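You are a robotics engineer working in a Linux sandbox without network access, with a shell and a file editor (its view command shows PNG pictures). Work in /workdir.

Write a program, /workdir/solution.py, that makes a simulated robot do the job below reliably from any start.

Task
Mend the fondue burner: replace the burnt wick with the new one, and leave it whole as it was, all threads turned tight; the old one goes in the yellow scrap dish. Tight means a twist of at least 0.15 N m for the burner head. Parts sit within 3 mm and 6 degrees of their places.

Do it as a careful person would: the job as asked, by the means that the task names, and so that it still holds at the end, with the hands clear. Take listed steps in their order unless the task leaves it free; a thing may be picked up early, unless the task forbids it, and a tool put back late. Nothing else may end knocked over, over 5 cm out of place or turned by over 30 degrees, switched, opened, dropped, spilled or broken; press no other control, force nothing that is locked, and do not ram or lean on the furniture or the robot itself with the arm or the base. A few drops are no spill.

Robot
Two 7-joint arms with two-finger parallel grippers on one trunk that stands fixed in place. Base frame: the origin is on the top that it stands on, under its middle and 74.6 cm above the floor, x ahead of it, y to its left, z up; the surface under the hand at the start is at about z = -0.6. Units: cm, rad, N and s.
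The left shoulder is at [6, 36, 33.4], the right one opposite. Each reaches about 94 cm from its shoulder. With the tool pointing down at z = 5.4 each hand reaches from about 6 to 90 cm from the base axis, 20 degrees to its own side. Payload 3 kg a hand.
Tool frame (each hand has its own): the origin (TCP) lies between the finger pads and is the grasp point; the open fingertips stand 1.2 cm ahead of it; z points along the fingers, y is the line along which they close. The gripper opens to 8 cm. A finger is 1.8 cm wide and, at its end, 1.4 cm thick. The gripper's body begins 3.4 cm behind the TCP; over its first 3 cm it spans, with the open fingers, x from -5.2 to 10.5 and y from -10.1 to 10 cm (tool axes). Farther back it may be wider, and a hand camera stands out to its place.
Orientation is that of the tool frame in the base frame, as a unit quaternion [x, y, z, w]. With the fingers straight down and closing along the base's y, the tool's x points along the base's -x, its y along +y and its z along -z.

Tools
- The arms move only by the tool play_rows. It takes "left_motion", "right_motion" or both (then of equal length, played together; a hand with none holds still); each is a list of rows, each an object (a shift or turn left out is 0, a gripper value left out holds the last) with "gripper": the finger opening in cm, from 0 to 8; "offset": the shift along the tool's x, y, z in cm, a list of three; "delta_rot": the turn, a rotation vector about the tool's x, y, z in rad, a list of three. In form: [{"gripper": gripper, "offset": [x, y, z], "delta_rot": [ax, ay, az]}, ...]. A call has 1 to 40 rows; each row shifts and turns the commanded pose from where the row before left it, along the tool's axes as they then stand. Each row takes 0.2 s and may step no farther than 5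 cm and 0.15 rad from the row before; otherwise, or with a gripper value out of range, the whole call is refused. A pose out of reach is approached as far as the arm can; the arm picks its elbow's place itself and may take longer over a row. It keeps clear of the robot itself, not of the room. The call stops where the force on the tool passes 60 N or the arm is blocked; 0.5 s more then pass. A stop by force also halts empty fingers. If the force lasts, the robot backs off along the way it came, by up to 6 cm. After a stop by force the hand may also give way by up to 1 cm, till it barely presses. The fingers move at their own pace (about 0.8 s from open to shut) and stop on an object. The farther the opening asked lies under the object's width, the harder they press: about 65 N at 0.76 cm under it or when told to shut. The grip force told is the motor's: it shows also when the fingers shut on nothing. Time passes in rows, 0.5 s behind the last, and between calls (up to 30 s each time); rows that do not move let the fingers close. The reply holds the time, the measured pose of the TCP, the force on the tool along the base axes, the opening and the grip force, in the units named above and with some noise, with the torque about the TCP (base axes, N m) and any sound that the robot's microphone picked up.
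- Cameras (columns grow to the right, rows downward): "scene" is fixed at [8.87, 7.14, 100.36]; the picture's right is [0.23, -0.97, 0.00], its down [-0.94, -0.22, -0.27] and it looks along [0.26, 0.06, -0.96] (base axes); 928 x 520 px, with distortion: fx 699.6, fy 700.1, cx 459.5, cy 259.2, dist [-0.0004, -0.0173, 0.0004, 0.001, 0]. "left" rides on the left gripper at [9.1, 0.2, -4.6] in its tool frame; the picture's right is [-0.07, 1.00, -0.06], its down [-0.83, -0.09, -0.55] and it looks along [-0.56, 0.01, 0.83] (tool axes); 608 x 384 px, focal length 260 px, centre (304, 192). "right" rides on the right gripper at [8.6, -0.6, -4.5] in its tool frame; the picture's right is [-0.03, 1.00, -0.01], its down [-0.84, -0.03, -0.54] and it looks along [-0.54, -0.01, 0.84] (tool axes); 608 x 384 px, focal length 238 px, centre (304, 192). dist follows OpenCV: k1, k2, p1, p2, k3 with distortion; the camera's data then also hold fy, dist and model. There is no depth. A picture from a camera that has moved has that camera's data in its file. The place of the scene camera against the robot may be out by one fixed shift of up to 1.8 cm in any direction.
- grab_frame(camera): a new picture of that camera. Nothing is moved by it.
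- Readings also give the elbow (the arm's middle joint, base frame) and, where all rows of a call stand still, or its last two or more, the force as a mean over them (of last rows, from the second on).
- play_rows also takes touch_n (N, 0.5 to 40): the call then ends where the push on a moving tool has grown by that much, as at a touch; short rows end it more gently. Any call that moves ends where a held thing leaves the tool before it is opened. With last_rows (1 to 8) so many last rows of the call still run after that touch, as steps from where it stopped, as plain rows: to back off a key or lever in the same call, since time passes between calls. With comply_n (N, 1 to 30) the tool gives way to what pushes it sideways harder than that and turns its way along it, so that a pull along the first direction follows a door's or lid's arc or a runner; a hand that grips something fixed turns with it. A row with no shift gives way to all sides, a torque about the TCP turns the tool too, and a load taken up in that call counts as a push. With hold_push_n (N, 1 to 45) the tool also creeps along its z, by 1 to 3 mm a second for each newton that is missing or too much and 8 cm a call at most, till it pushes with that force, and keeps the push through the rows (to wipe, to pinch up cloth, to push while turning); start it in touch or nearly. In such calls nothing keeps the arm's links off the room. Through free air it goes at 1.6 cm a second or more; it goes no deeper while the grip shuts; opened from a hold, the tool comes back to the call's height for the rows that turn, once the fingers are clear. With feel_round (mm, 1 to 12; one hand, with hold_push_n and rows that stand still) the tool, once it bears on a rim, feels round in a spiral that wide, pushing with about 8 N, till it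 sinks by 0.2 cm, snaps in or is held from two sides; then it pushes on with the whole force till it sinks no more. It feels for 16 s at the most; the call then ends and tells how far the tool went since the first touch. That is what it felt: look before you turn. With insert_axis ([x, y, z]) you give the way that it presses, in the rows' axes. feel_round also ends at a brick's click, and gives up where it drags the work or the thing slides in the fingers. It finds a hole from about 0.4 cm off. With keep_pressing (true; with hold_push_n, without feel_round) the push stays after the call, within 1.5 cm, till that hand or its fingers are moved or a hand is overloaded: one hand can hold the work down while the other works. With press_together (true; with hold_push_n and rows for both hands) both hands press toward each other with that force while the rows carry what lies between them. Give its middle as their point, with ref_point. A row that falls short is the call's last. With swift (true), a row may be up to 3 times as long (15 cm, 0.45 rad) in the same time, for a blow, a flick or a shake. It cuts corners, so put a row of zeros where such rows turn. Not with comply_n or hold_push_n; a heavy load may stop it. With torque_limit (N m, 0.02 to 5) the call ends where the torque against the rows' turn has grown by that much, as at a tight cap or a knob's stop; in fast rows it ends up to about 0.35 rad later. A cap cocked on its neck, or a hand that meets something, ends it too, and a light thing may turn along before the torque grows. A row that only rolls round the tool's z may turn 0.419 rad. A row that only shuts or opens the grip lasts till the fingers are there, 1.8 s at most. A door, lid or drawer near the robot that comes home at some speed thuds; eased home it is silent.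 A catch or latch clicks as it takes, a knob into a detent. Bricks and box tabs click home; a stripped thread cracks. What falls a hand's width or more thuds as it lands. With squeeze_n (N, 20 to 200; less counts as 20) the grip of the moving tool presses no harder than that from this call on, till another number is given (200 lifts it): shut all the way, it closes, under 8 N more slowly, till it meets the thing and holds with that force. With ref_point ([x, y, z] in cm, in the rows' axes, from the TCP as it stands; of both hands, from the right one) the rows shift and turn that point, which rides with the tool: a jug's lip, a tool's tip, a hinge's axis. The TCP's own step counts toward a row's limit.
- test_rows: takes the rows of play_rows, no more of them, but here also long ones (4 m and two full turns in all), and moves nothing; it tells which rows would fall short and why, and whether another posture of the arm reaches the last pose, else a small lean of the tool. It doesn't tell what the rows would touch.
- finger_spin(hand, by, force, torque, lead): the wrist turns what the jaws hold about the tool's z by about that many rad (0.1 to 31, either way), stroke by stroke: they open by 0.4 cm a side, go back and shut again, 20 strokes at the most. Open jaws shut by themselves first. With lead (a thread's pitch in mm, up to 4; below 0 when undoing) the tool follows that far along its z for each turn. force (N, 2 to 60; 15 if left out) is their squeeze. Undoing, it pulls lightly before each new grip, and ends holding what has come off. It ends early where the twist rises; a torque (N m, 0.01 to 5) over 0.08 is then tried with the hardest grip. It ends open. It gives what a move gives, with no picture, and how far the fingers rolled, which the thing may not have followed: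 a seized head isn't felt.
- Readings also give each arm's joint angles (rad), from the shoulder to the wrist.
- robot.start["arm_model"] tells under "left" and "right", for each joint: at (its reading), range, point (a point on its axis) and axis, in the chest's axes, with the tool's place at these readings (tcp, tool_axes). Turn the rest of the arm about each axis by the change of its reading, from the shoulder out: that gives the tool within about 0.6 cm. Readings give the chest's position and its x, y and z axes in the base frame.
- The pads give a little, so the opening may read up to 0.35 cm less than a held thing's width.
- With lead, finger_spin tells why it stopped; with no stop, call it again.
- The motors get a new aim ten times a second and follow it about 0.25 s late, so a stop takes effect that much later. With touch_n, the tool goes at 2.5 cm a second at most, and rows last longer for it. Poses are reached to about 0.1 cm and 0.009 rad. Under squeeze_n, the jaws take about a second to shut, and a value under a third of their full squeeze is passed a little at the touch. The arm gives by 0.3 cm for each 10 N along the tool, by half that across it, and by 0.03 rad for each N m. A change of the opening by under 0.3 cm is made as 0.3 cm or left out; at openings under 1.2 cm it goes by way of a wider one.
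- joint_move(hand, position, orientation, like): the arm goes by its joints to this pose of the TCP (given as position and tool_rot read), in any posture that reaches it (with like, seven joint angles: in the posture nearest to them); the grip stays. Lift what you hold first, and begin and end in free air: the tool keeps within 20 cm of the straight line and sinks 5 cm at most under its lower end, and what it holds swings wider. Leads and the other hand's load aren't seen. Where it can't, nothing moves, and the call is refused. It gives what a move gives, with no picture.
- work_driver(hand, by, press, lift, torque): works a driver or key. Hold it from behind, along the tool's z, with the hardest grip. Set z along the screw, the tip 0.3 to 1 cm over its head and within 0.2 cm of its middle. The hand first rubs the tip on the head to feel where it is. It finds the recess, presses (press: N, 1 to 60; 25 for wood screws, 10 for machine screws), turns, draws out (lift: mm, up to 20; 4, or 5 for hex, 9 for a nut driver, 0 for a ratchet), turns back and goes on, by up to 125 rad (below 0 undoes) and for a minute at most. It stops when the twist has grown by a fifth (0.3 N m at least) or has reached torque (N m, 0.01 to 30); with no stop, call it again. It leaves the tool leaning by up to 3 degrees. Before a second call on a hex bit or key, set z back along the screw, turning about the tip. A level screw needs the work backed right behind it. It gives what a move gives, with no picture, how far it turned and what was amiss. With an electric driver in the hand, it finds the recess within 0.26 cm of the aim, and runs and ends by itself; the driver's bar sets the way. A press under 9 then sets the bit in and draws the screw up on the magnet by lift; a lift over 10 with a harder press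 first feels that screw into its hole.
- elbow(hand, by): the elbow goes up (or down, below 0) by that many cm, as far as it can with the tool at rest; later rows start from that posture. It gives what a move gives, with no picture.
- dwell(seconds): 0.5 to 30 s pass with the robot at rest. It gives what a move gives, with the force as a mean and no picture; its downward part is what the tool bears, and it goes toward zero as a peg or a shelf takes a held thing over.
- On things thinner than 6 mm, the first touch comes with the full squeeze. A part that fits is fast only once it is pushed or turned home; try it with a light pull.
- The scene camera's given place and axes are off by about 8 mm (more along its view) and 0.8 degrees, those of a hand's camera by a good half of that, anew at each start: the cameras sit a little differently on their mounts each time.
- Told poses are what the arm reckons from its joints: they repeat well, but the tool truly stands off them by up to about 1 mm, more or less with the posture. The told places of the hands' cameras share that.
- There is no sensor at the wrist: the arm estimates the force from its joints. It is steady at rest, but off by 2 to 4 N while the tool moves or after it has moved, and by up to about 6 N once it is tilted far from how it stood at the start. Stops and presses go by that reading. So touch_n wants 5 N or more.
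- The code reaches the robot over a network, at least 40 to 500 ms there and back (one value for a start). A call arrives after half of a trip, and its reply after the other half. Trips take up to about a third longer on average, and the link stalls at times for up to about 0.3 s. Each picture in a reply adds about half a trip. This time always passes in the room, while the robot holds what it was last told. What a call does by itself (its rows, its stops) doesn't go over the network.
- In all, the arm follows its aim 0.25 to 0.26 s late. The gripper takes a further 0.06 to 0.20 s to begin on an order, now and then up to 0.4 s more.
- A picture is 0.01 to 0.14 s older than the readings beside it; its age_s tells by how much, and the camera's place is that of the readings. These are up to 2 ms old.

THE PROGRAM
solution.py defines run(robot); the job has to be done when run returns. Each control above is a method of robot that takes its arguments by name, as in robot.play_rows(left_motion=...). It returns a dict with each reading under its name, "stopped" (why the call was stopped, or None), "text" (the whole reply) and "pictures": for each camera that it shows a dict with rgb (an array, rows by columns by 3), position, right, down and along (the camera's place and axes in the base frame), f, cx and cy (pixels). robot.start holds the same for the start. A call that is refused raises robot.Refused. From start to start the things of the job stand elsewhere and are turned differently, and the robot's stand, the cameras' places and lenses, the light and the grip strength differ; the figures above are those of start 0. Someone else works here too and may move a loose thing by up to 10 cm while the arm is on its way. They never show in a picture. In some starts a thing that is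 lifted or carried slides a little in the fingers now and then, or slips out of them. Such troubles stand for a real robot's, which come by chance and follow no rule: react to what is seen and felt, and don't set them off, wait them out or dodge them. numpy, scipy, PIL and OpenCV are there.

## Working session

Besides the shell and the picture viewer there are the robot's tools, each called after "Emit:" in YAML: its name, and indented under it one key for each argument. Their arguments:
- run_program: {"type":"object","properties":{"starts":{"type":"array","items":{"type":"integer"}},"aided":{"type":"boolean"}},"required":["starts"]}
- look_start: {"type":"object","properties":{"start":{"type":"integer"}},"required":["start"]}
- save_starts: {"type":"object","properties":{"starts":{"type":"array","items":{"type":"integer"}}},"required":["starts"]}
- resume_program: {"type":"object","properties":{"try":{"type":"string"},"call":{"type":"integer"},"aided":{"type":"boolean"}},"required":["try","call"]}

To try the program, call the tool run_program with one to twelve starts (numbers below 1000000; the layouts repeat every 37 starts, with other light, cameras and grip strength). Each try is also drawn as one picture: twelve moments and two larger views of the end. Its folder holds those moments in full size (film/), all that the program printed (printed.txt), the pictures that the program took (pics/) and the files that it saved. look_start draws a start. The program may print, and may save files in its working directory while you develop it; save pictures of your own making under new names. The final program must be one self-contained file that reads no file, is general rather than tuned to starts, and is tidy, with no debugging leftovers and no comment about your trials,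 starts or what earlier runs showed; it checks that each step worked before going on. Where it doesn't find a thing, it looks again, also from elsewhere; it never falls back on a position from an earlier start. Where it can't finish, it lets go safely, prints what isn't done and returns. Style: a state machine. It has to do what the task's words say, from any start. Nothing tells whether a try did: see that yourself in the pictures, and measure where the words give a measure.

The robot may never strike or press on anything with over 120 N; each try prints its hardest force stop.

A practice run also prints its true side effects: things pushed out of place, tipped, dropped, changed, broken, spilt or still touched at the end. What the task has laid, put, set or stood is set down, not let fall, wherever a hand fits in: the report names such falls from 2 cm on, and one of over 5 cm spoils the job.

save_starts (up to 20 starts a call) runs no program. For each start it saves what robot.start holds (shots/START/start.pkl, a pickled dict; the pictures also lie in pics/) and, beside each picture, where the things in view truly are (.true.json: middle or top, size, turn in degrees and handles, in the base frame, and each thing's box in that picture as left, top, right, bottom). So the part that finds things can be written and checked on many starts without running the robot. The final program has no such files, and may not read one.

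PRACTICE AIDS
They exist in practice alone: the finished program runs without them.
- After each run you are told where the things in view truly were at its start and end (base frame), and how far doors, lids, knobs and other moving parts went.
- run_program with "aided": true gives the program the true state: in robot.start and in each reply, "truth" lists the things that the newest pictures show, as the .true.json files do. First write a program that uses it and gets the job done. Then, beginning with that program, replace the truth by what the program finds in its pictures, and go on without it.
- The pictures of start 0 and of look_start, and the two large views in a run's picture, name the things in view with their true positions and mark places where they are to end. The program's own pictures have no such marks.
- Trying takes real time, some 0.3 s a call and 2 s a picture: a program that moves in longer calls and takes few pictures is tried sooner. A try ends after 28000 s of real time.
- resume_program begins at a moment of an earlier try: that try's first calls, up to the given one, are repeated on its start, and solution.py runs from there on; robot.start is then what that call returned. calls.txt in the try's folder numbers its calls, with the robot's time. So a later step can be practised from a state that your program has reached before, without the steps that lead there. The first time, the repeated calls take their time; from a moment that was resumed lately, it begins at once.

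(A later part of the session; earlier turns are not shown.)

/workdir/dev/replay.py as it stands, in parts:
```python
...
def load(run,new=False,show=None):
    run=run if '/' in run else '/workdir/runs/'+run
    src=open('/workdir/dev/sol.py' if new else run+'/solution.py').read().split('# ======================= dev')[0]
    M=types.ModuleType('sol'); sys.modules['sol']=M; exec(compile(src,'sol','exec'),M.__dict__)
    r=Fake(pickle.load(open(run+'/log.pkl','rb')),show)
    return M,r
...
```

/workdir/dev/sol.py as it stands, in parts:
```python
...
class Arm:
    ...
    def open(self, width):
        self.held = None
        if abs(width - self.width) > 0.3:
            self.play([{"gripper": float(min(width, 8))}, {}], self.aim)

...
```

```bash
cd /workdir && cat src/e_arm.py src/g_machine.py
```

```text
# ---------------------------------------------------------------- the arms

OVERHEAD = 44.0
ROWS_PER_CALL = 40
ARM_GIVE = 0.033  # cm for each newton along the tool

# Steps per row of 0.2 s.
BRISK, STEADY, GENTLE, CREEP = 3.5, 1.8, 0.4, 0.1


def pointing_down(yaw, lean=0.0):
    """Tool axes with the camera facing along yaw. A positive lean tips the hand away from its camera."""
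    return turn(yaw * UP) @ np.diag([-1.0, 1.0, -1.0]) @ turn([0, lean, 0])


class Arm:
    """One arm, with what it holds. It keeps the held thing's place in `things` up to date."""

    def __init__(self, robot, side, things):
        self.robot, self.side, self.things = robot, side, things
        self.outward = 1 if side == "left" else -1
        self.shoulder = np.add(robot.start["chest position"], robot.start["arm_model"][side]["point"][0])
        self.camera_error = np.zeros(7)
        self.calibrated = False
        self.held = None
        self.held_pose = None  # in the tool frame
        self.held_width = 0.0
        self.read(robot.start)

    def read(self, reply):
        def reading(name):
            return np.asarray(reply[f"{self.side}_{name}"], float)

        self.pose = pose(reading("position"), Rotation.from_quat(reading("tool_rot")).as_matrix())
        self.aim = self.pose
        self.width, self.joints = float(reading("width")), reading("joint angles")
        self.push, self.twist = (-reading(name) @ self.pose[:3, 2] for name in ("ft_force", "wrist_torque"))
        self.stopped = reply["stopped"] or ""
        if self.held:
            self.hold(self.held, self.held_pose)
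            if self.width < self.held_width - 0.6 or "left the tool" in self.stopped:
                lost, self.held = self.held, None
                raise Mishap(f"the {lost} slipped out of the fingers")

    def hold(self, name, held_pose):
        self.held, self.held_pose = name, held_pose
        self.things[name] = self.things[name]._replace(pose=self.pose @ held_pose)

    def easy_yaw(self, point):
        """The yaw that leaves the wrist in the middle of its range."""
        return bearing(point - self.shoulder) - 0.8 * self.outward

    def wind_up(self, tool):
        return wrap(bearing(tool[:3, 1]) - np.pi / 2 - self.easy_yaw(tool[:3, 3]))

    def way(self, goals, step, twist=0.14):
        """Poses from the present aim through the goals, swinging round the shoulder and keeping the wrist in range."""
        poses, by_joint = [self.aim], self.outward * (self.joints[6] + 0.8)
        wound = by_joint + wrap(self.wind_up(self.aim) - by_joint)
        for end in goals:
            start = poses[-1]
            near, far = start[:3, 3] - self.shoulder, end[:3, 3] - self.shoulder
            sweep = wrap(bearing(far) - bearing(near))
            winding = wrap(self.wind_up(end) - wound)
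            if abs(wound + winding) > max(abs(wound), np.pi) + 0.3:
                winding = self.wind_up(end) - wound
            spin, wound = sweep + winding, wound + winding
            lean = rotvec_of(start[:3, :3].T @ turn(-spin * UP) @ end[:3, :3])
            stretch = turn(-sweep * UP) @ far - near
            length = np.hypot(np.linalg.norm(stretch), sweep * np.linalg.norm([near[:2], far[:2]], axis=1).max())
            count = int(max(length / step, (abs(spin) + np.linalg.norm(lean)) / twist)) + 1
            poses += [pose(self.shoulder + turn(share * sweep * UP) @ (near + share * stretch),
                           turn(share * spin * UP) @ start[:3, :3] @ turn(share * lean))
                      for share in np.arange(1, count + 1) / count]
        return poses[1:]

    def rows_to(self, poses):
        steps = [inverse(before) @ after for before, after in zip([self.aim, *poses], poses)]
        return [{"offset": step[:3, 3].tolist(), "delta_rot": rotvec_of(step[:3, :3]).tolist()} for step in steps]

    def can_reach(self, *goals):
        rows = self.rows_to(self.way(goals, step=15, twist=0.6))
        return "fall short" not in self.robot.test_rows(**{f"{self.side}_motion": rows})["text"]

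    def play(self, rows, aim=None, **options):
        """Play rows that should end at the aim. The aim is kept, drawn a little toward the reading, unless missed."""
        self.read(self.robot.play_rows(**{f"{self.side}_motion": rows}, **options))
        if aim is not None and not self.stopped and self.is_at(aim):
            error = inverse(aim) @ self.pose
            self.aim = aim @ pose(0.2 * error[:3, 3], turn(0.2 * rotvec_of(error[:3, :3])))

    def is_at(self, goal):
        distance, angle = apart(goal, self.pose)
        return distance < 0.3 and angle < 0.03

    def follow(self, poses, **options):
        for first in range(0, len(poses), ROWS_PER_CALL):
            stretch = poses[first:first + ROWS_PER_CALL]
            self.play(self.rows_to(stretch), stretch[-1], **options)
            if self.stopped or not self.is_at(stretch[-1]):
                break

    def move(self, *goals, step=STEADY):
        """Go through free air."""
        self.follow(self.way(goals, step) + [goals[-1]])
        if not self.stopped and not self.is_at(goals[-1]) and apart(goals[-1], self.pose)[0] < 2:
            self.follow(self.way(goals[-1:], step) + [goals[-1]])
        if self.stopped or apart(goals[-1], self.pose)[0] > 0.6:
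            raise Mishap(f"the {self.side} hand did not get to where it was sent: {self.stopped or 'out of reach'}")

    def feel_to(self, goal, slow_for=1.2):
        """Go toward a pose till the tool bears on something. Tells whether it did."""
        distance = apart(goal, self.aim)[0]
        early = shifted(goal, (self.aim[:3, 3] - goal[:3, 3]) * min(1, slow_for / max(distance, 0.01)))
        for end, step, touch in ((early, GENTLE, 8), (goal, CREEP, 6)):
            self.follow(self.way([end], step), touch_n=touch)
        return bool(self.stopped)

    def bear(self, push):
        """Press along the tool on what it touches, or ease off, to about this push."""
        self.play([{"offset": [0, 0, ARM_GIVE * (push - self.push) / 5]}] * 5 + [{}] * 3)

    def roll(self, angle, lead=0.0, twist=0.12):
        """Turn about the tool's z, clockwise if positive, following a thread of this lead."""
        count = int(abs(angle) / twist) + 1
        row = {"offset": [0, 0, lead * angle / (2 * np.pi) / count], "delta_rot": [0, 0, angle / count]}
        self.play([row] * count)
        if self.stopped:
            raise Mishap(f"the turn was {self.stopped}")

    def feel_round(self):
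        """Feel in a spiral for the way in, where the held part has come down on a rim."""
        self.play([{}] * 3, hold_push_n=10, feel_round=3)
        self.bear(3)

    def spin(self, **how):
        self.read(self.robot.finger_spin(hand=self.side, **how))

    def open(self, width):
        self.held = None
        if abs(width - self.width) > 0.3:
            self.play([{"gripper": float(min(width, 8))}, {}], self.aim)

    def shut(self, squeeze):
        self.play([{"gripper": 0}, {}], self.aim, squeeze_n=squeeze)
        self.held_width = self.width

    def raise_elbow(self):
        if abs(self.joints[2]) > 0.8:
            self.read(self.robot.elbow(hand=self.side, by=20))

    def fly_to(self, point, lean=0.0):
        """Go up, above all that stands on the table, and across."""
        goal = pose(point, pointing_down(self.easy_yaw(point), lean))
        self.move(at_height(self.aim, OVERHEAD), at_height(goal, OVERHEAD), step=BRISK)

    def withdraw(self):
        self.fly_to(self.shoulder + 38 * heading(0.55 * self.outward))

    def look(self):
        picture = self.robot.grab_frame(camera=self.side)["pictures"][self.side]
        return View(picture, self.camera_error, [Body(fingers(self.width), self.pose)])


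# ---------------------------------------------------------------- the job

class State(Enum):
    SURVEY = "find the burner, the dish and the new wick"
    REMOVE_SUPPORT = "lift off the pot support"
    REMOVE_SNUFFER = "lift off the snuffer"
    LOOSEN_HEAD = "loosen the burner head"
    REMOVE_HEAD = "unscrew the burner head"
    SCRAP_WICK = "put the burnt wick in the scrap dish"
    FIT_WICK = "put the new wick in"
    FIT_HEAD = "screw the burner head on"
    TIGHTEN_HEAD = "tighten the burner head"
    FIT_SNUFFER = "put the snuffer back"
    FIT_SUPPORT = "put the pot support back"
    CLEAR_HANDS = "take the hands away"
    DONE = "done"


TRIES_PER_STATE = 8
HOLD_DOWN = 35  # the push that keeps the loose stand from turning with the head

# Twists in N m. Both lie well over the 0.15 asked for, since the reading is rough.
AT_THE_STOP = 0.55
PADS_SLIPPING = 0.3


class Job:
    """The state machine. Each state's method does one step, checks it and names the next state."""

    def __init__(self, robot):
        self.hands = Handler(robot)
        self.place = self.hands.place

    def run(self):
        state, failures = State.SURVEY, Counter()
        while state is not State.DONE:
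            try:
                state = getattr(self, state.name.lower())()
            except (Mishap, self.hands.robot.Refused) as trouble:
                print(f"Trying to {state.value}: {trouble}.")
                failures[state] += 1
                if failures[state] == TRIES_PER_STATE:
                    return self.give_up(state)
                self.safely(self.back_away)
        print("The new wick is in, the burner is whole with its head tight, and the burnt wick is in the dish.")

    def safely(self, action):
        try:
            action()
        except (Mishap, self.hands.robot.Refused) as trouble:
            print(f"While getting clear: {trouble}.")

    def back_away(self):
        arm = self.hands.arm
        if arm and arm.pose[2, 3] < 20:
            if not arm.held and 0.5 < arm.width < arm.held_width + 0.5:
                arm.open(arm.width + 1.0)
            arm.move(shifted(arm.aim, HOVER * UP), step=2 * GENTLE)

    def give_up(self, state):
        hands = self.hands
        self.safely(self.back_away)
        if hands.arm and hands.arm.held:
            self.safely(hands.put_aside)
        if hands.arm:
            self.safely(hands.withdraw)
        steps = list(State)
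        print("Not done: " + "; ".join(step.value for step in steps[steps.index(state):-1]) + ".")

    def survey(self):
        hands, place = self.hands, self.place
        if not any(arm.calibrated for arm in hands.arms) and not any(map(place.find_burner, hands.first_views())):
            raise Mishap("the burner is nowhere to be seen")
        hands.find(DISH)
        hands.find(NEW_WICK)
        spots, cost = place.free_spots(SUPPORT)
        hands.use_arm_for(spots[cost.argmin()], place.things[STAND].position)
        return State.REMOVE_SUPPORT

    def remove_support(self):
        self.hands.pick_up(SUPPORT)
        self.hands.put_aside()
        return State.REMOVE_SNUFFER

    def remove_snuffer(self):
        self.hands.pick_up(SNUFFER)
        self.hands.put_aside()
        return State.LOOSEN_HEAD

    def loosen_head(self):
        hands, place = self.hands, self.place
        hands.grasp(HEAD)
        stand = place.things[STAND].pose
        hands.arm.bear(HOLD_DOWN)
        hands.arm.roll(-0.7, THREAD_PITCH, twist=0.04)
        hands.arm.bear(0)
        hands.let_go()
        hands.find(STAND)
        if abs(wrap(apart(stand, place.things[STAND].pose)[1], THIRD)) > 0.35:
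            raise Mishap("the stand turned along with the head")
        return State.REMOVE_HEAD

    def remove_head(self):
        self.hands.pick_up(HEAD)
        self.hands.put_aside()
        return State.SCRAP_WICK

    def scrap_wick(self):
        hands, place = self.hands, self.place
        if not hands.arm.held:
            hands.find(DISH)
        hands.pick_up(OLD_WICK)
        hands.put_in_dish()
        hands.find(OLD_WICK)
        if not place.in_dish(OLD_WICK):
            raise Mishap("the burnt wick is not in the dish")
        return State.FIT_WICK

    def fit(self, name):
        hands = self.hands
        hands.pick_up(name)
        if tilt_of(-hands.arm.held_pose) > 0.2:
            hands.put_aside()
            hands.pick_up(name)
        hands.lower_onto_seat()
        hands.let_go()
        if not hands.is_seated(name):
            raise Mishap(f"the {name} does not sit right")
        self.place.mount(name)

    def fit_wick(self):
        self.fit(NEW_WICK)
        return State.FIT_HEAD

    def fit_head(self):
        hands = self.hands
        hands.pick_up(HEAD)
        hands.lower_onto_seat(short_by=THREAD_LENGTH)
        hands.arm.held = None
        hands.arm.spin(by=20, force=40, lead=10 * THREAD_PITCH, torque=0.08)
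        hands.let_go()
        if not hands.is_seated(HEAD):
            raise Mishap("the burner head has not run down its thread")
        self.place.mount(HEAD)
        return State.TIGHTEN_HEAD

    def tighten_head(self):
        """Turn in small steps, reading the twist at rest, till it shoots up or stays high as the pads slip."""
        hands = self.hands
        hands.grasp(HEAD)
        arm = hands.arm
        slack, twists = arm.twist, [0.0] * 16
        arm.bear(HOLD_DOWN)
        while twists[-1] < AT_THE_STOP and np.median(twists[-24:]) < PADS_SLIPPING:
            if len(twists) > 80:
                arm.bear(0)
                raise Mishap("the burner head is not tight yet")
            arm.roll(0.025, THREAD_PITCH)
            twists.append(arm.twist - slack)
        arm.bear(0)
        print("tight", slack, round(hands.head_rise(), 2), " ".join("%.0f" % (100 * t) for t in twists[16:]))
        hands.let_go()
        return State.FIT_SNUFFER

    def fit_snuffer(self):
        self.fit(SNUFFER)
        return State.FIT_SUPPORT

    def fit_support(self):
        self.fit(SUPPORT)
        return State.CLEAR_HANDS

    def clear_hands(self):
        self.hands.withdraw()
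        return State.DONE


def run(robot):
    Job(robot).run()
```

```bash
cd /workdir && cat src/f_handling.py; cat build.sh dev/tail.py dev/ed.py
```

```text
# ---------------------------------------------------------------- handling

LOOK_FROM, HOVER, ABOVE_SEAT = 14.0, 4.0, 3.2
STROKE = 2.4
YAWS = np.arange(0, 2 * np.pi, np.pi / 18)

# From where a hand's camera is calibrated on the burner: turn of the wrist, lean, and distance of the TCP.
CALIBRATION_VIEWS = ((0.0, 0.3, 25), (1.4, 0.3, 19), (0.8, 0.0, 12), (-0.5, 0.3, 12), (-1.4, 0.0, 18))


class Handler:
    """Looks for things, picks them up and puts them down, with one arm at work and the other out of the way."""

    def __init__(self, robot):
        self.robot = robot
        self.place = Workplace()
        self.arms = [Arm(robot, side, self.place.things) for side in ("left", "right")]
        self.arm = None

    # ---- choosing an arm

    def other_shoulder(self, arm):
        return self.arms[arm is self.arms[0]].shoulder

    def ease(self, arm, points):
        """How far inside the region in which an arm works freely, with its tool pointing down, each point lies."""
        points, board = np.asarray(points), self.place.board
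        radius = flat_distance(points, arm.shoulder)
        ease = np.minimum(radius - 34, 75 - radius)
        if apply(inverse(board), arm.shoulder)[0] > self.place.board_half[0]:
            # It stands in line with the leaflet, which its shoulder would brush if it swung far round.
            ease = np.minimum(ease, 20 * ((points - arm.shoulder) @ board[:3, 1] / radius - 0.45))
        return ease

    def use(self, arm):
        if arm is not self.arm:
            self.withdraw()
            self.arm = arm
            arm.fly_to(self.place.things[STAND].position)
        arm.raise_elbow()
        if not arm.calibrated:
            self.calibrate()

    def use_arm_for(self, *points):
        if not (self.arm and self.arm.held):
            self.use(max(self.arms, key=lambda arm: min(self.ease(arm, points).min(), 3) + (arm is self.arm)))

    def withdraw(self):
        if self.arm:
            if self.way_out(self.arm.aim):
                self.travel(*self.way_out(self.arm.aim))
            self.arm.withdraw()

    def calibrate(self):
        """Find the camera's error, and the burner's place and size, from several pictures of the burner."""
        arm, place = self.arm, self.place
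        first = not any(each.calibrated for each in self.arms)
        middle, views = place.body(STAND).middle, []
        for wind_up, lean, distance in CALIBRATION_VIEWS:
            arm.move(backed_off(pose(middle, pointing_down(arm.easy_yaw(middle) + wind_up, lean)), distance), step=BRISK)
            views.append(self.look())
        spread = spreads((1, 1, 0.8 if first else 0.1), (0, 0, 0.1), size=0.04 * first,
                         camera=(0.5, 0.5, 0.5, 0.012, 0.012, 0.012, 0.004))
        for guess in place.sightings(STAND, views[0], middle, 2 * TILE)[:3]:
            match = fit(views, guess, [], spread, ((24, 11), *FROM_AFAR, FROM_AFAR[-1]))
            if match.score > FITS_WELL:
                break
        else:
            raise Mishap("the pictures of the burner do not agree")
        place.things[STAND], arm.camera_error, arm.calibrated = match.body, match.camera_error, True
        if first:
            for view in views:
                view.camera = view.camera.corrected(match.camera_error)
            place.measure_board(views)
            place.measure_leaflet(views)

    # ---- planning

    def gaps(self, tool, jaws, obstacles):
        """How far the hand's body and the fingers stay from the things round them and from the ground."""
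        obstacles = obstacles[flat_distance(obstacles, tool[:3, 3]) < 25]
        bodies = Body(PALM, tool), Body(jaws, tool)
        lowest = [points[points[:, 2] < points[:, 2].min() + 1.5] for points in (body.points for body in bodies)]
        return [min(body.gap_to(obstacles), np.min(points[:, 2] - self.place.level(points)))
                for body, points in zip(bodies, lowest)]

    def choose(self, options, opening, but=None):
        """Of (cost, tool pose) pairs, the best pose that is clear of all things but one and within reach."""
        arm, jaws, obstacles = self.arm, fingers(opening), self.place.obstacles(but)
        tools, costs = [], []
        for cost, tool in options:
            if abs(arm.wind_up(tool)) < 2.4:
                palm_gap, finger_gap = self.gaps(tool, jaws, obstacles)
                if palm_gap > 0.4 and finger_gap > -0.1:
                    tools.append(tool)
                    costs.append(cost + 0.1 * arm.wind_up(tool) ** 2 + 0.1 * apart(tool, arm.aim)[1]
                                 - 0.3 * min(palm_gap, 3) - 0.5 * min(finger_gap, 1))
        costs = np.array(costs)
        for _ in range(min(len(tools), 60)):
            best = costs.argmin()
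            if arm.can_reach(backed_off(tools[best], 2 * HOVER), backed_off(tools[best], -0.5)):
                return tools[best]
            costs += [0.4 * (apart(tool, tools[best])[1] < 0.4) for tool in tools]
            costs[best] = np.inf
        raise Mishap(f"there is no room for the {arm.side} hand there")

    def plan_grasp(self, name):
        kind, body = KINDS[name], self.place.body(name)
        if kind.period:
            grasps = [(0, pose(apply(body.matrix @ frame, kind.grip), (body.pose @ frame)[:3, :3] @ pointing_down(0)))
                      for frame in all_round(3)]
            return self.choose(grasps, kind.opening, name)
        axis = body.pose[:3, 2] * (-1 if kind.two_way and body.pose[2, 2] < 0 else 1)
        tipped, grasps = turn(swing(UP, axis)), []
        grip = body.middle + (kind.grip[2] - kind.shape.height / 2) * body.scale * axis
        leans = 0.15 * np.arange(-4, 5) * (1 if axis[2] > 0.7 else 2.5)
        for yaw, lean in product(YAWS + bearing(self.place.things[STAND].pose[:3, 0]), leans):
            grasps.append((3 * abs(lean), pose(grip, tipped @ pointing_down(yaw, lean))))
        return self.choose(grasps, kind.opening, name)

    def upright_at(self, spot, yaw, share=1.0):
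        """The tool pose that stands the held thing on a spot, righted by the given share."""
        arm = self.arm
        axes = pointing_down(yaw) @ turn(share * swing(arm.held_pose[:3, 2], -UP))
        body = self.place.things[arm.held]._replace(pose=pose(axes=axes) @ arm.held_pose)
        return body.resting_at(spot).pose @ inverse(arm.held_pose)

    def plan_seating(self):
        name = self.arm.held
        seat = self.place.seated(name)
        if KINDS[name].period:
            tools = [seat.pose @ frame @ inverse(self.arm.held_pose) for frame in all_round(3)]
        else:
            tools = [self.upright_at(seat.position, yaw) for yaw in YAWS + bearing(seat.pose[:3, 0])]
        return self.choose([(0, tool) for tool in tools], self.arm.width + 1, name)

    def way_out(self, tool):
        """Close by the other arm a hand may neither rise nor turn: the pose by which it comes and goes, if any."""
        away = (tool[:3, 3] - self.other_shoulder(self.arm)) * (1, 1, 0)
        distance = np.linalg.norm(away)
        return [shifted(tool, away * (32 / distance - 1))] if distance < 28 else []

    def travel(self, goal):
        """Go to a pose, rising as far as it takes to pass over the burner and all else with what is held."""
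        arm, stand = self.arm, self.place.things[STAND]
        lid = Tube(Colour.STEEL, PLATE.radius, *[KINDS[STAND].shape.height] * 2).surface()
        obstacles = np.vstack([self.place.obstacles(arm.held), apply(stand.matrix, lid)])
        moving = [Body(PALM, np.eye(4)), Body(fingers(arm.width), np.eye(4))]
        moving += [self.place.things[arm.held]._replace(pose=arm.held_pose)] if arm.held else []

        def safe_height(tool):
            near = obstacles[flat_distance(obstacles, tool[:3, 3]) < 18]
            for z in np.arange(near[:, 2].max(initial=0) + 8, tool[2, 3] - 1, -1.0):
                if min(body.moved(at_height(tool, max(z, tool[2, 3]))).gap_to(near) for body in moving) < 1.0:
                    return z + 1
            return tool[2, 3]

        def route(*goals):
            way = [arm.aim, *arm.way(goals, 2.5)]
            heights = ndimage.maximum_filter1d([safe_height(tool) for tool in way], 3)
            heights = np.minimum(np.maximum.accumulate(heights), np.maximum.accumulate(heights[::-1])[::-1])
            return [*map(at_height, way, heights), goal]

        poses, detour = route(goal), self.way_out(arm.aim) + self.way_out(goal)
        if detour and not arm.can_reach(*poses[::len(poses) // 20 + 1]):
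            poses = route(*detour, goal)
        arm.move(*poses, step=2.6)

    # ---- looking

    def look(self):
        view = self.arm.look()
        view.balance(self.place.board_points())
        return view

    def scene_view(self):
        view = View(self.robot.grab_frame(camera="scene")["pictures"]["scene"])
        if self.place.board is not None:
            view.balance(self.place.board_points())
        return view

    def look_at(self, point, distance=LOOK_FROM):
        options = [(2 * lean, backed_off(pose(point, pointing_down(yaw, lean)), distance))
                   for yaw, lean in product(YAWS[::2], (0, 0.25, 0.5))]
        self.travel(self.choose(options, self.arm.width))
        return self.look()

    def first_views(self):
        """Pictures in which to look for the burner: the scene camera's, then each hand's from high up."""
        self.arm = None
        for arm in self.arms:
            arm.withdraw()
        yield self.scene_view()
        for arm in self.arms:
            for inward in (0.2, 0.6, 1.0):
                point = arm.shoulder + 45 * heading(-inward * arm.outward)
                arm.fly_to(point, lean=0.4)
                view = arm.look()
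                arm.withdraw()
                yield view

    def wide_views(self):
        """Pictures that take in much: the scene camera's, then the hand's from high over the board."""
        yield self.scene_view()
        for along in (0, 0.6, -0.6):
            point = apply(self.place.board, (-4, along * self.place.board_half[1], 0))
            self.use_arm_for(point)
            yield self.look_at(point, 30)

    def places_to_try(self, name):
        """Where to look for a thing: where it was last, then wherever the wide pictures show its like."""
        place, tried = self.place, []
        if name in place.things:
            yield place.things[name]
        for view in self.wide_views():
            count = len(tried)
            for body in place.sightings(name, view, place.board[:3, 3], 45, tumbled=False):
                new = all(flat_distance(body.position, point) > 6 for point in tried)
                if new and len(tried) < count + 2:
                    tried.append(body.position)
                    yield body

    def find(self, name):
        """Bring a hand over a thing and see how it lies. Gives the picture."""
        place = self.place
        for guess in self.places_to_try(name):
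            place.things[name] = guess
            for _ in range(3):
                top = place.ground(place.things[name].middle, name) + KINDS[name].shape.height * UP
                self.use_arm_for(top, place.things[STAND].position)
                view = self.look_at(top, 10 if name == STAND else LOOK_FROM)
                if not place.spot(name, view):
                    break
                if flat_distance(place.things[name].middle, top) < 4:
                    return view
        raise Mishap(f"the {name} is nowhere to be seen")

    def check_hold(self, view):
        """See how the held thing sits in the fingers now."""
        arm = self.arm
        body, others = self.place.things[arm.held], self.place.all_but(arm.held)
        roll = 0.02 if KINDS[arm.held].period else 0
        kept = fit([view], body, others, spreads((0.03, 0.03, 0.03), (0.005, 0.005, roll)), FROM_NEAR, arm.pose)
        slid = fit([view], body, others, spreads((0.4, 0.05, 0.4), (0.02, 0.2, roll)), FROM_AFAR, arm.pose)
        best = slid if slid.score > kept.score + 0.05 else kept
        arm.hold(arm.held, inverse(arm.pose) @ best.body.pose)

    # ---- picking up and putting down

    def grasp(self, name):
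        """Shut the fingers on a thing, after a look from above and one from close by."""
        kind, place = KINDS[name], self.place
        subject = STAND if name in place.mounted else name
        from_above = self.find(subject)
        arm = self.arm
        arm.open(kind.opening)
        self.travel(backed_off(self.plan_grasp(name), HOVER))
        if not place.confirm(subject, [from_above, self.look()]):
            raise Mishap(f"the {subject} is no longer where it was")
        tool = self.plan_grasp(name)
        arm.move(backed_off(tool, HOVER - 1))
        self.close_on(name, tool)

    def close_on(self, name, tool):
        """Go down round a thing and shut. On the head, the fingertips first feel for the shoulder under its collar."""
        arm, kind = self.arm, KINDS[name]
        touched = arm.feel_to(backed_off(tool, -0.5 if name == HEAD else 0))
        if touched and apart(arm.pose, tool)[0] > 0.45 + THREAD_LENGTH * (name == HEAD):
            raise Mishap(f"the fingers met something before they were round the {name}")
        if touched:
            arm.move(backed_off(arm.aim, 0.08))
        arm.shut(kind.squeeze)
        if abs(arm.width - kind.width * self.place.things[STAND].scale) > 0.35:
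            raise Mishap(f"the fingers did not get hold of the {name}")

    def head_rise(self):
        """How far above its seat the head is, with the fingers shut on its collar."""
        return self.arm.pose[2, 3] - apply(self.place.seated(HEAD).matrix, KINDS[HEAD].grip)[2]

    def unscrew(self):
        """Turn the grasped head back, stroke by stroke, by more than it has left of its thread."""
        arm = self.arm
        turns = (THREAD_LENGTH + 0.2 - self.head_rise()) / THREAD_PITCH
        stroke_start = pointing_down(arm.easy_yaw(arm.pose[:3, 3]) - STROKE / 2)
        axis = arm.aim[:3, 3]
        for _ in range(max(round(2 * np.pi * turns / STROKE), 1)):
            tool = at_height(pose(axis, stroke_start), arm.pose[2, 3])
            arm.open(KINDS[HEAD].opening)
            arm.move(backed_off(arm.aim, 0.3), backed_off(tool, 0.3))
            self.close_on(HEAD, tool)
            arm.roll(-STROKE, THREAD_PITCH)
        if self.head_rise() < THREAD_LENGTH - 0.15:
            raise Mishap("the burner head has not risen on its thread")

    def take(self, name):
        """Note that the grasped thing now goes with the hand, in the middle between the fingers."""
        self.place.unmount(name)
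        body = self.place.things[name].moved(inverse(self.arm.pose))
        felt = apply(body.matrix, KINDS[name].grip)[2] * (name == HEAD and tilt_of(-body.pose) < 0.1)
        self.arm.hold(name, shifted(body.pose, (0, -body.middle[1], -felt)))

    def lift(self):
        """Lift the held thing. If that takes force, or the burner comes along, set it back."""
        arm, place = self.arm, self.place
        low = arm.aim
        arm.follow(arm.way([shifted(low, ABOVE_SEAT * UP)], GENTLE))
        stuck = arm.stopped or arm.push < -10
        if arm.held == HEAD and place.on_burner(HEAD):
            stuck = stuck or not place.confirm(STAND, [self.look()])
        if stuck:
            arm.feel_to(low)
            name, arm.held = arm.held, None
            raise Mishap(f"the {name} does not come free")

    def pick_up(self, name):
        if self.arm.held != name:
            self.grasp(name)
            if name == HEAD and self.place.on_burner(HEAD) and tilt_of(self.place.body(HEAD).pose) < 0.08:
                self.unscrew()
            self.take(name)
            self.lift()

    def let_go(self):
        arm = self.arm
        arm.open(arm.width + 1.0)
        arm.move(backed_off(arm.aim, HOVER), step=2 * GENTLE)

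    def set_down(self, spots):
        """Stand the held thing on the handiest of some spots, as nearly upright as the hand has room for."""
        arm = self.arm

        def plan():
            shares = (1.0, 0.8, 0.6, 0.4) if tilt_of(-arm.held_pose) > 0.3 else (1.0,)
            return self.choose([(0.3 * rank + 10 * (1 - share), self.upright_at(spot, yaw, share))
                                for (rank, spot), yaw, share in product(enumerate(spots), YAWS[::2], shares)],
                               arm.width + 1, arm.held)

        self.travel(shifted(plan(), ABOVE_SEAT * UP))
        self.check_hold(self.look())
        tool = plan()
        self.travel(shifted(tool, ABOVE_SEAT * UP))
        touched = arm.feel_to(shifted(tool, -0.8 * UP), slow_for=1.6)
        if not touched or arm.pose[2, 3] > tool[2, 3] + 1.0:
            raise Mishap(f"the {arm.held} did not come down on the spot")
        self.let_go()

    def put_aside(self):
        spots, cost = self.place.free_spots(self.arm.held)
        cost += 5 * np.maximum(2 - self.ease(self.arm, spots), 0)
        cost += np.maximum(28 - flat_distance(spots, self.other_shoulder(self.arm)), 0)
        best = []
        for _ in range(3):
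            best.append(spots[cost.argmin()])
            cost[flat_distance(spots, best[-1]) < 2.5] = np.inf
        self.set_down(best)

    def put_in_dish(self):
        place = self.place
        for _ in range(3):
            floor = place.things[DISH].position + DISH_FLOOR * UP
            self.travel(self.choose([(0, self.upright_at(floor + 8 * UP, yaw)) for yaw in YAWS[::2]],
                                    self.arm.width, self.arm.held))
            if place.spot(DISH, self.look()) and flat_distance(floor, place.things[DISH].position) < 4:
                return self.set_down([place.things[DISH].position + DISH_FLOOR * UP])
        raise Mishap("the dish is no longer where it was")

    def lower_onto_seat(self, short_by=0.0):
        """Bring the held part over the burner, line it up by sight, and lower it till it bears."""
        arm, place, name = self.arm, self.place, self.arm.held
        over_pins = max(KINDS[STAND].shape.height + 2 - KINDS[name].seat, ABOVE_SEAT)
        self.travel(shifted(self.plan_seating(), over_pins * UP))
        for height, then in ((over_pins, ABOVE_SEAT), (ABOVE_SEAT, ABOVE_SEAT - 0.4)):
            view = self.look()
            self.check_hold(view)
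            if not place.spot(STAND, view):
                raise Mishap("the burner is no longer where it was")
            tool = self.plan_seating()
            arm.move(shifted(tool, height * UP), shifted(tool, then * UP))

        def too_high():
            return place.things[name].position[2] > place.seated(name).position[2] + short_by + 0.25

        arm.feel_to(shifted(tool, -0.5 * UP), slow_for=2.4)
        if too_high():
            arm.feel_round()
        if too_high():
            raise Mishap(f"the {name} does not go down onto its seat")

    def is_seated(self, name):
        """Look at a part from close by and from higher up, and tell whether it sits where it belongs."""
        arm, place = self.arm, self.place
        views = [self.look()]
        arm.move(backed_off(arm.aim, 7))
        views.append(self.look())
        place.things[name] = place.seated(name)
        if not (place.confirm(STAND, views) and place.confirm(name, views)):
            return False
        body = place.things[name]
        return np.linalg.norm(body.middle - place.seated(name).middle) < 0.28 and tilt_of(body.pose) < 0.09


#!/bin/bash
cd /workdir; cat src/*.py > dev/sol.py
if [ "$1" = final ]; then cp dev/sol.py solution.py; else cat dev/sol.py dev/tail.py $1 > solution.py; fi
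python -m py_compile solution.py && wc -l solution.py


# ======================= development wrapper (never part of the final file)
import pickle as _pk, time as _tm, traceback as _tb, sys as _sys
_real_run = run
class _Log:
    def __init__(s, robot):
        s._r = robot; s.start = robot.start; s.Refused = robot.Refused; s.log = [('start', {}, robot.start)]
    def __getattr__(s, name):
        def call(**k):
            try: rep = getattr(s._r, name)(**k)
            except s._r.Refused as e:
                s.log.append((name, k, str(e))); raise
            s.log.append((name, k, rep)); return rep
        return call
def run(robot):
    r = _Log(robot); t0 = _tm.process_time()
    try: _real_run(r)
    except Exception: print(_tb.format_exc()[-900:])
    finally:
        print('calls', len(r.log), 'cpu', round(_tm.process_time() - t0))
        _pk.dump(r.log, open('log.pkl', 'wb'))
def sub(f,a,b):
    import glob
    f=glob.glob('/workdir/src/'+f+'*')[0] if len(f)==1 else f
    s=open(f).read(); assert s.count(a)==1,(f,a,s.count(a)); open(f,'w').write(s.replace(a,b))
def between(f,a,b,new):
    import glob
    f=glob.glob('/workdir/src/'+f+'*')[0]; s=open(f).read(); assert s.count(a)==1,(f,a); i=s.index(a); j=s.index(b,i) if b else len(s)
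    open(f,'w').write(s[:i]+new+s[j:])
```

```bash
cd /workdir && ls; ls -d tries/* runs/* 2>/dev/null | tail -30; cat dev/replay.py dev/truth.py dev/zoom.py dev/x1.py; nproc; free -g
```

```text
__pycache__
build.sh
dev
pics
runs
shots
show_true.py
solution.py
src
start0
runs/003_start0
runs/004_start0
runs/005_start0
runs/006_start0
runs/007_start0
runs/008_start0
runs/009_start17
runs/010_start10
runs/010_start17
runs/010_start4
runs/011_start0
runs/012_start0
runs/013_start0
runs/013_start17
runs/013_start20
runs/014_start0
runs/014_start17
runs/014_start20
runs/014_start9
runs/015_start20
runs/016_start9
runs/017_start0
runs/017_start17
runs/017_start19
runs/017_start4
runs/017_start9
runs/018_start17
runs/019_start17
"""replay.py RUN [-c] [-new] [-m] : replays a try's log through its own program (or the new one)"""
import sys,pickle,types,inspect,numpy as np,cv2,copy,os
np.set_printoptions(suppress=True,precision=2,linewidth=200)
NAMES={'snuffer':'snuffer'}
class End(BaseException): pass
class Fake:
    class Refused(Exception): pass
    def __init__(s,log,show):
        s.log=log; s.i=0; s.start=log[0][2]; s.truth={}; s.fresh={}; s.show=show; s.note(s.start)
    def note(s,rep):
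        if rep.get('truth') is not None and rep.get('pictures'):
            s.fresh={t['name']:t for t in rep['truth']}; s.truth.update(s.fresh)
    def __getattr__(s,name):
        def call(**k):
            s.i+=1
            if s.i>=len(s.log): raise End('log ends')
            n,kk,rep=s.log[s.i]
            if n!=name: raise End(f'diverged at {s.i}: {name} for {n}')
            if isinstance(rep,str): print(s.i,name,'REFUSED',rep[:150]); raise s.Refused(rep)
            s.note(rep)
            if s.show and s.show[0]<=s.i<=s.show[1]:
                who='<'.join(f.function for f in inspect.stack(0)[1:7] if f.function not in('play','follow','run','<module>','main'))
                h=kk.get('hand') or ('left' if 'left_motion' in kk else 'right')
                if name=='grab_frame': print(s.i,'grab',kk['camera'],who)
                elif name=='test_rows':
                    if 'short' in rep['text']: print(s.i,'test',h,rep['text'][:170].replace('\n',' '))
                else:
                    extra=[l for l in rep['text'].split('\n') if not l.startswith(('left_','right_','chest','t:','stopped','left joints allow','right joints allow'))]
                    print(s.i,'t%.0f'%rep['t'],h[0],who[:38],rep[h+'_position'],'F',rep[h+'_ft_force'],'Tz',rep[h+'_wrist_torque'][2],'w',rep[h+'_width'],'j3,7',rep[h+'_joint angles'][2],rep[h+'_joint angles'][6],(rep['stopped'] or '').replace('stopped in ','').replace('the force on the tool changed by as much as was asked; the commanded pose now lies on the row','TOUCH#').split('#')[0][:150],str(extra)[:200] if extra else '')
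            return rep
        return call
def true_middle(M,th):
    c=np.array(th['centre'],float)
    if th['name']=='pot support' and th['tilt']<10: c-=1.1*M.heading(np.radians(th['yaw']+90))
    return c
def err(M,r,name,body):
    th=r.fresh.get(name) or r.truth.get(name) or (r.truth.get('burner head') if name=='burner stand' else None)
    if not th: return '?'
    s='err %s tilt %.0f/%.0f'%(body.middle-true_middle(M,th),np.degrees(M.tilt_of(body.pose)),th['tilt'])
    p=M.KINDS[name].period
    if p: s+=' yaw %.1f'%np.degrees(M.wrap(M.bearing(body.pose[:3,0])-np.radians(th['yaw']+90),p))
    return s+('' if name in r.fresh else ' (old)')
def overlay(M,view,body,others,z=2):
    im=cv2.resize((view.rgb[...,::-1]*255).astype(np.uint8),None,fx=z,fy=z,interpolation=cv2.INTER_CUBIC)
    P,u,n,c=M.outline(view,view.camera,body,others)[:4]
    if len(u):
        o,s=M.edges_across(view,u,n,c,4); ok=(s*np.exp(-0.5*(o/0.8)**2)).sum(1)>0.2
        for a,k in zip(u,ok): cv2.circle(im,(int(round((a[0]+.5)*z-.5)),int(round((a[1]+.5)*z-.5))),1,(255,255,0) if k else (255,0,255),-1)
    return im
def load(run,new=False,show=None):
    run=run if '/' in run else '/workdir/runs/'+run
    src=open('/workdir/dev/sol.py' if new else run+'/solution.py').read().split('# ======================= dev')[0]
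    M=types.ModuleType('sol'); sys.modules['sol']=M; exec(compile(src,'sol','exec'),M.__dict__)
    r=Fake(pickle.load(open(run+'/log.pkl','rb')),show)
    return M,r
def main():
    a=sys.argv[2:]
    opt=lambda k,d=None:[int(x) for x in a[a.index(k)+1].split(',')] if k in a else d
    M,r=load(sys.argv[1],'-new' in a,opt('-c')); rng=opt('-m',[0,-1]); pics=opt('-p',[]); ims=[]
    on=lambda:rng[0]<=r.i<=rng[1]
    M.print=lambda *x:print('   >>>',r.i,*x)
    om=M.Workplace.match
    def match(s,name,views,body,*x,**k):
        merit,b=om(s,name,views,body,*x,**k)
        if on():
            sc=M.fit(views,b,s.all_but(name),M.spreads((1e-3,)*3,(0,0,0)),M.FROM_AFAR[-1:]).score
            print('  ',r.i,'match',name,len(views),'merit %.2f edge %.2f like'%(merit,sc),np.array([M.likeness(v,b,s.all_but(name))[0] for v in views]),err(M,r,name,b))
        if r.i in pics: ims.append(overlay(M,views[-1],b,s.all_but(name)))
        return merit,b
    M.Workplace.match=match
    oh=M.Handler.check_hold
    def hold(s,view,*x,**k):
        n=s.arm.held; before=s.place.things[n]; out=oh(s,view,*x,**k); b=s.place.things[n]
        if on(): print('  ',r.i,'hold',n,'edge %.2f'%M.fit([view],b,s.place.all_but(n),M.spreads((1e-3,)*3,(0,0,0)),M.FROM_AFAR[-1:]).score,'was',err(M,r,n,before),'now',err(M,r,n,b))
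        if r.i in pics: ims.append(overlay(M,view,b,s.place.all_but(n)))
        return out
    M.Handler.check_hold=hold
    oc=M.Handler.calibrate
    def cal(s):
        oc(s)
        if on(): print('  ',r.i,'calib',s.arm.side,s.arm.camera_error*[1,1,1,100,100,100,100],'scale %.3f'%s.place.things[M.STAND].scale,err(M,r,M.STAND,s.place.things[M.STAND]),'z %.2f'%s.place.board[2,3],'half',s.place.board_half)
    M.Handler.calibrate=cal
    try: M.run(r)
    except End as e: print(e)
    if ims:
        ims=ims[:6]
        while len(ims)%2 and len(ims)>1: ims.append(ims[0]*0)
        cv2.imwrite('/workdir/pics/m.png',np.vstack([np.hstack(ims[i:i+2]) for i in range(0,len(ims),2)]))
if __name__=='__main__': main()
import pickle,sys
L=pickle.load(open('/workdir/runs/%s/log.pkl'%sys.argv[1],'rb')); last={}
names=sys.argv[2].split(',') if len(sys.argv)>2 else None
for i,(n,k,r) in enumerate(L):
    if isinstance(r,str) or not r.get('pictures'): continue
    for t in r.get('truth') or []:
        if 'centre' in t and (not names or any(x in t['name'] for x in names)):
            v=(t['centre'],t['yaw'],t['tilt'])
            if last.get(t['name'])!=v: print(i,t['name'],*v)
            last[t['name']]=v
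"""zoom.py name run:call ... : crops with the model at the kept pose"""
import sys; sys.path.insert(0,'/workdir/dev')
from replay import *
def grab(run,call,name):
    M,r=load(run); M.print=lambda *x:0; out={}
    ol=M.Handler.look
    def look(s):
        v=ol(s)
        if r.i==call: out.update(v=v,b=s.place.body(name),o=s.place.all_but(name),M=M); raise End()
        return v
    M.Handler.look=look
    try: M.run(r)
    except End: pass
    return out
ims=[]
for a in sys.argv[1:]:
    run,call,name=a.split(':'); g=grab(run,int(call),name); M=g['M']; z=4
    c=(g['v'].camera.project(g['b'].middle)*z).astype(int)
    for im in (cv2.resize((g['v'].rgb[...,::-1]*255).astype(np.uint8),None,fx=z,fy=z,interpolation=cv2.INTER_CUBIC),overlay(M,g['v'],g['b'],g['o'],z))[1:]:
        ims.append(cv2.getRectSubPix(im,(640,640),(float(c[0]),float(c[1]))))
while len(ims)%3: ims.append(ims[0]*0)
cv2.imwrite('/workdir/pics/m.png',np.vstack([np.hstack(ims[i:i+3]) for i in range(0,len(ims),3)]))
def run(robot):
    st=dict(robot.start); st['arm_model']={'right':{'point':[[6,-36,0]]},'left':{'point':[[6,36,0]]}}
    class R:
        start=st; test_rows=robot.test_rows; play_rows=robot.play_rows
    arm=Arm(R,'right',{}); L=Arm(R,'left',{})
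    arm.move(shifted(arm.aim,(14,-20,2)))
    P=np.array((11.7,23.9,2.5))
    for b,rad in ((0,45),(0.55,38),(0.55,50),(1.1,38)):
      L.fly_to(L.shoulder+rad*heading(b)); print(b,rad,L.joints)
      for lean in (-.45,-.3,-.15,0,.3,.45,.6,.75):
        o=[]
        for yaw in (np.arange(60,181,15) if lean<=0 else np.arange(-180,61,15)):
            t=pose(P,pointing_down(np.radians(yaw),lean)); a=(P-[6,36,0])*(1,1,0); a=a*(32/np.linalg.norm(a)-1)
            if arm.can_reach(shifted(backed_off(t,4),a),backed_off(t,4),backed_off(t,-.3)): o.append(int(yaw))
        if o: print('   %5.2f'%lean,o)
2
               total        used        free      shared  buff/cache   available
Mem:               3           0           3           0           0           3
Swap:              0           0           0
```

View /workdir/start0/pics/000_scene.png

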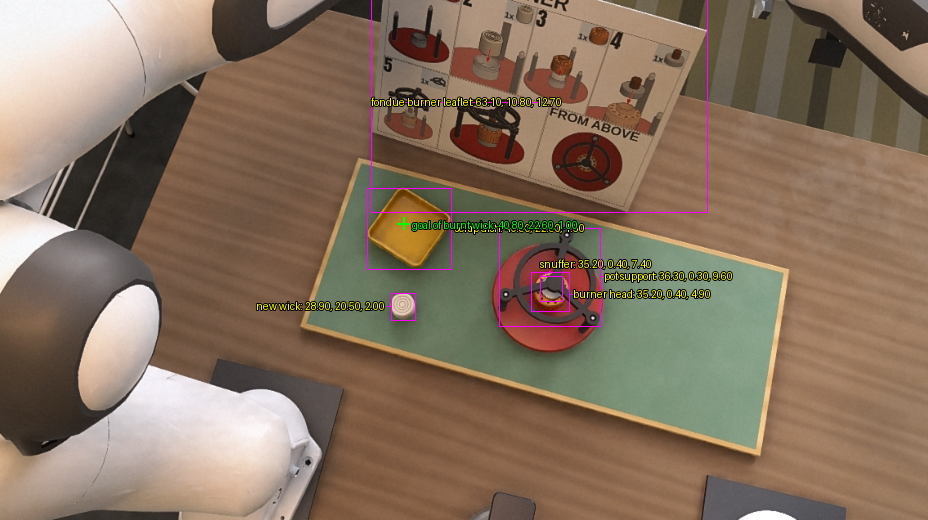

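```bash
cd /workdir && cat > dev/lay.py <<'E'
import json,glob,numpy as np
for s in list(range(38))+[41,53]:
    T={}
    for f in glob.glob(f'/workdir/shots/{s}/pics/*.true.json'):
        d=json.load(open(f)); d=d if isinstance(d,list) else d.get('things',d)
        for t in d: T[t['name']]=t
    out=f'{s:3d}'
    for n in('burner head','scrap dish','new wick'):
        t=[v for k,v in T.items() if n in k and 'goal' not in k and 'centre' in v]
        if not t: out+=' | '+' '*24; continue
        c=np.array(t[0]['centre'][:2]); out+=' | %5.1f %5.1f L%4.0f R%4.0f'%(*c,np.hypot(*(c-[6,36])),np.hypot(*(c-[6,-36])))
    print(out)
E
python dev/lay.py
```

```text
  0 |  35.2   0.4 L  46 R  47 |  40.8  22.6 L  37 R  68 |  28.9  20.5 L  28 R  61
  1 |  25.9   2.6 L  39 R  43 |  42.1  19.3 L  40 R  66 |  25.1  23.3 L  23 R  62
  2 |  34.7  -2.8 L  48 R  44 |  38.0  21.0 L  35 R  65 |  20.9  17.7 L  24 R  56
  3 |  33.6   0.8 L  45 R  46 |  39.4  24.3 L  35 R  69 |  27.7  25.7 L  24 R  65
  4 |  29.1   1.8 L  41 R  44 |  30.2  26.7 L  26 R  67 |  13.3  18.3 L  19 R  55
  5 |  33.6  -1.8 L  47 R  44 |  41.2  20.1 L  39 R  66 |  27.8  16.7 L  29 R  57
  6 |  29.4  -1.8 L  44 R  41 |  33.7  21.0 L  32 R  63 |  23.7  22.8 L  22 R  61
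  7 |  29.6  -3.1 L  46 R  40 |  29.8  16.4 L  31 R  58 |  18.1  15.9 L  23 R  53
  8 |  34.7   5.1 L  42 R  50 |  32.5  30.5 L  27 R  72 |  24.0  27.4 L  20 R  66
  9 |  28.2   0.6 L  42 R  43 |  29.7  24.3 L  26 R  65 |  19.8  18.4 L  22 R  56
 10 |  23.1   5.6 L  35 R  45 |  30.1  29.1 L  25 R  69 |  16.6  25.3 L  15 R  62
 11 |  32.4   3.5 L  42 R  48 |  36.6  29.5 L  31 R  72 |  23.8  21.2 L  23 R  60
 12 |  32.7   7.9 L  39 R  51 |  34.9  29.5 L  30 R  72 |  19.8  23.0 L  19 R  61
 13 |  35.3   1.9 L  45 R  48 |  38.0  23.3 L  34 R  67 |  27.5  22.0 L  26 R  62
 14 |  34.1  -2.0 L  47 R  44 |  40.7  21.2 L  38 R  67 |  24.4  16.5 L  27 R  56
 15 |  34.9   0.7 L  46 R  47 |  41.0  21.6 L  38 R  67 |  21.0  19.1 L  23 R  57
 16 |  37.8 -20.7 L  65 R  35 |  54.9 -35.0 L  86 R  49 |  55.7 -19.8 L  75 R  52
 17 |  31.0   9.1 L  37 R  52 |  29.2  27.0 L  25 R  67 |  11.7  23.9 L  13 R  60
 18 |  27.7   3.4 L  39 R  45 |  42.7  21.5 L  39 R  68 |  31.8  21.3 L  30 R  63
 19 |  37.9 -20.7 L  65 R  35 |  58.8 -34.7 L  88 R  53 |  56.1 -22.6 L  77 R  52
 20 |  39.1 -17.3 L  63 R  38 |  58.4 -32.1 L  86 R  53 |  61.2 -11.6 L  73 R  60
 21 |  35.5  -3.8 L  50 R  44 |  42.2  20.8 L  39 R  67 |  31.8  21.5 L  30 R  63
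 22 |  33.7   6.8 L  40 R  51 |                          |  15.6  19.5 L  19 R  56
 23 |  34.9   1.1 L  45 R  47 |  39.2  22.6 L  36 R  67 |  29.4  19.6 L  29 R  60
 24 |  32.7   4.5 L  41 R  49 |  38.2  28.5 L  33 R  72 |  28.2  27.3 L  24 R  67
 25 |  34.9   7.7 L  40 R  52 |  35.3  29.7 L  30 R  72 |  24.4  24.2 L  22 R  63
 26 |  36.5 -20.7 L  64 R  34 |  54.7 -32.7 L  84 R  49 |  63.2 -23.4 L  82 R  59
 27 |  32.8  -0.9 L  46 R  44 |  42.3  19.8 L  40 R  67 |  27.6  23.2 L  25 R  63
 28 |  34.8   7.7 L  40 R  52 |  34.3  30.7 L  29 R  72 |  22.6  26.9 L  19 R  65
 29 |  31.7   2.1 L  43 R  46 |  38.7  25.9 L  34 R  70 |  26.2  19.7 L  26 R  59
 30 |  35.5   5.6 L  42 R  51 |  35.2  28.5 L  30 R  71 |  18.0  21.9 L  19 R  59
 31 |  32.7  -1.4 L  46 R  44 |  40.7  20.4 L  38 R  66 |  22.2  19.5 L  23 R  58
 32 |  31.9   2.4 L  42 R  46 |  39.7  23.4 L  36 R  68 |  23.8  22.7 L  22 R  61
 33 |  24.6   4.6 L  36 R  45 |  31.2  27.7 L  27 R  69 |  12.5  23.4 L  14 R  60
 34 |  33.9  -1.3 L  47 R  45 |  39.5  19.8 L  37 R  65 |  24.1  19.4 L  25 R  58
 35 |  33.4   0.2 L  45 R  45 |  40.8  24.1 L  37 R  69 |  28.6  22.0 L  27 R  62
 36 |  34.2   6.1 L  41 R  51 |  33.0  29.8 L  28 R  71 |  20.2  23.6 L  19 R  61
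 37 |  35.2   0.4 L  46 R  47 |  40.8  22.6 L  37 R  68 |  28.9  20.5 L  28 R  61
 41 |  29.1   1.8 L  41 R  44 |  30.2  26.7 L  26 R  67 |  12.8  18.4 L  19 R  55
 53 |  37.8 -20.7 L  65 R  35 |  54.9 -35.0 L  86 R  49 |  55.8 -19.8 L  75 R  52
```

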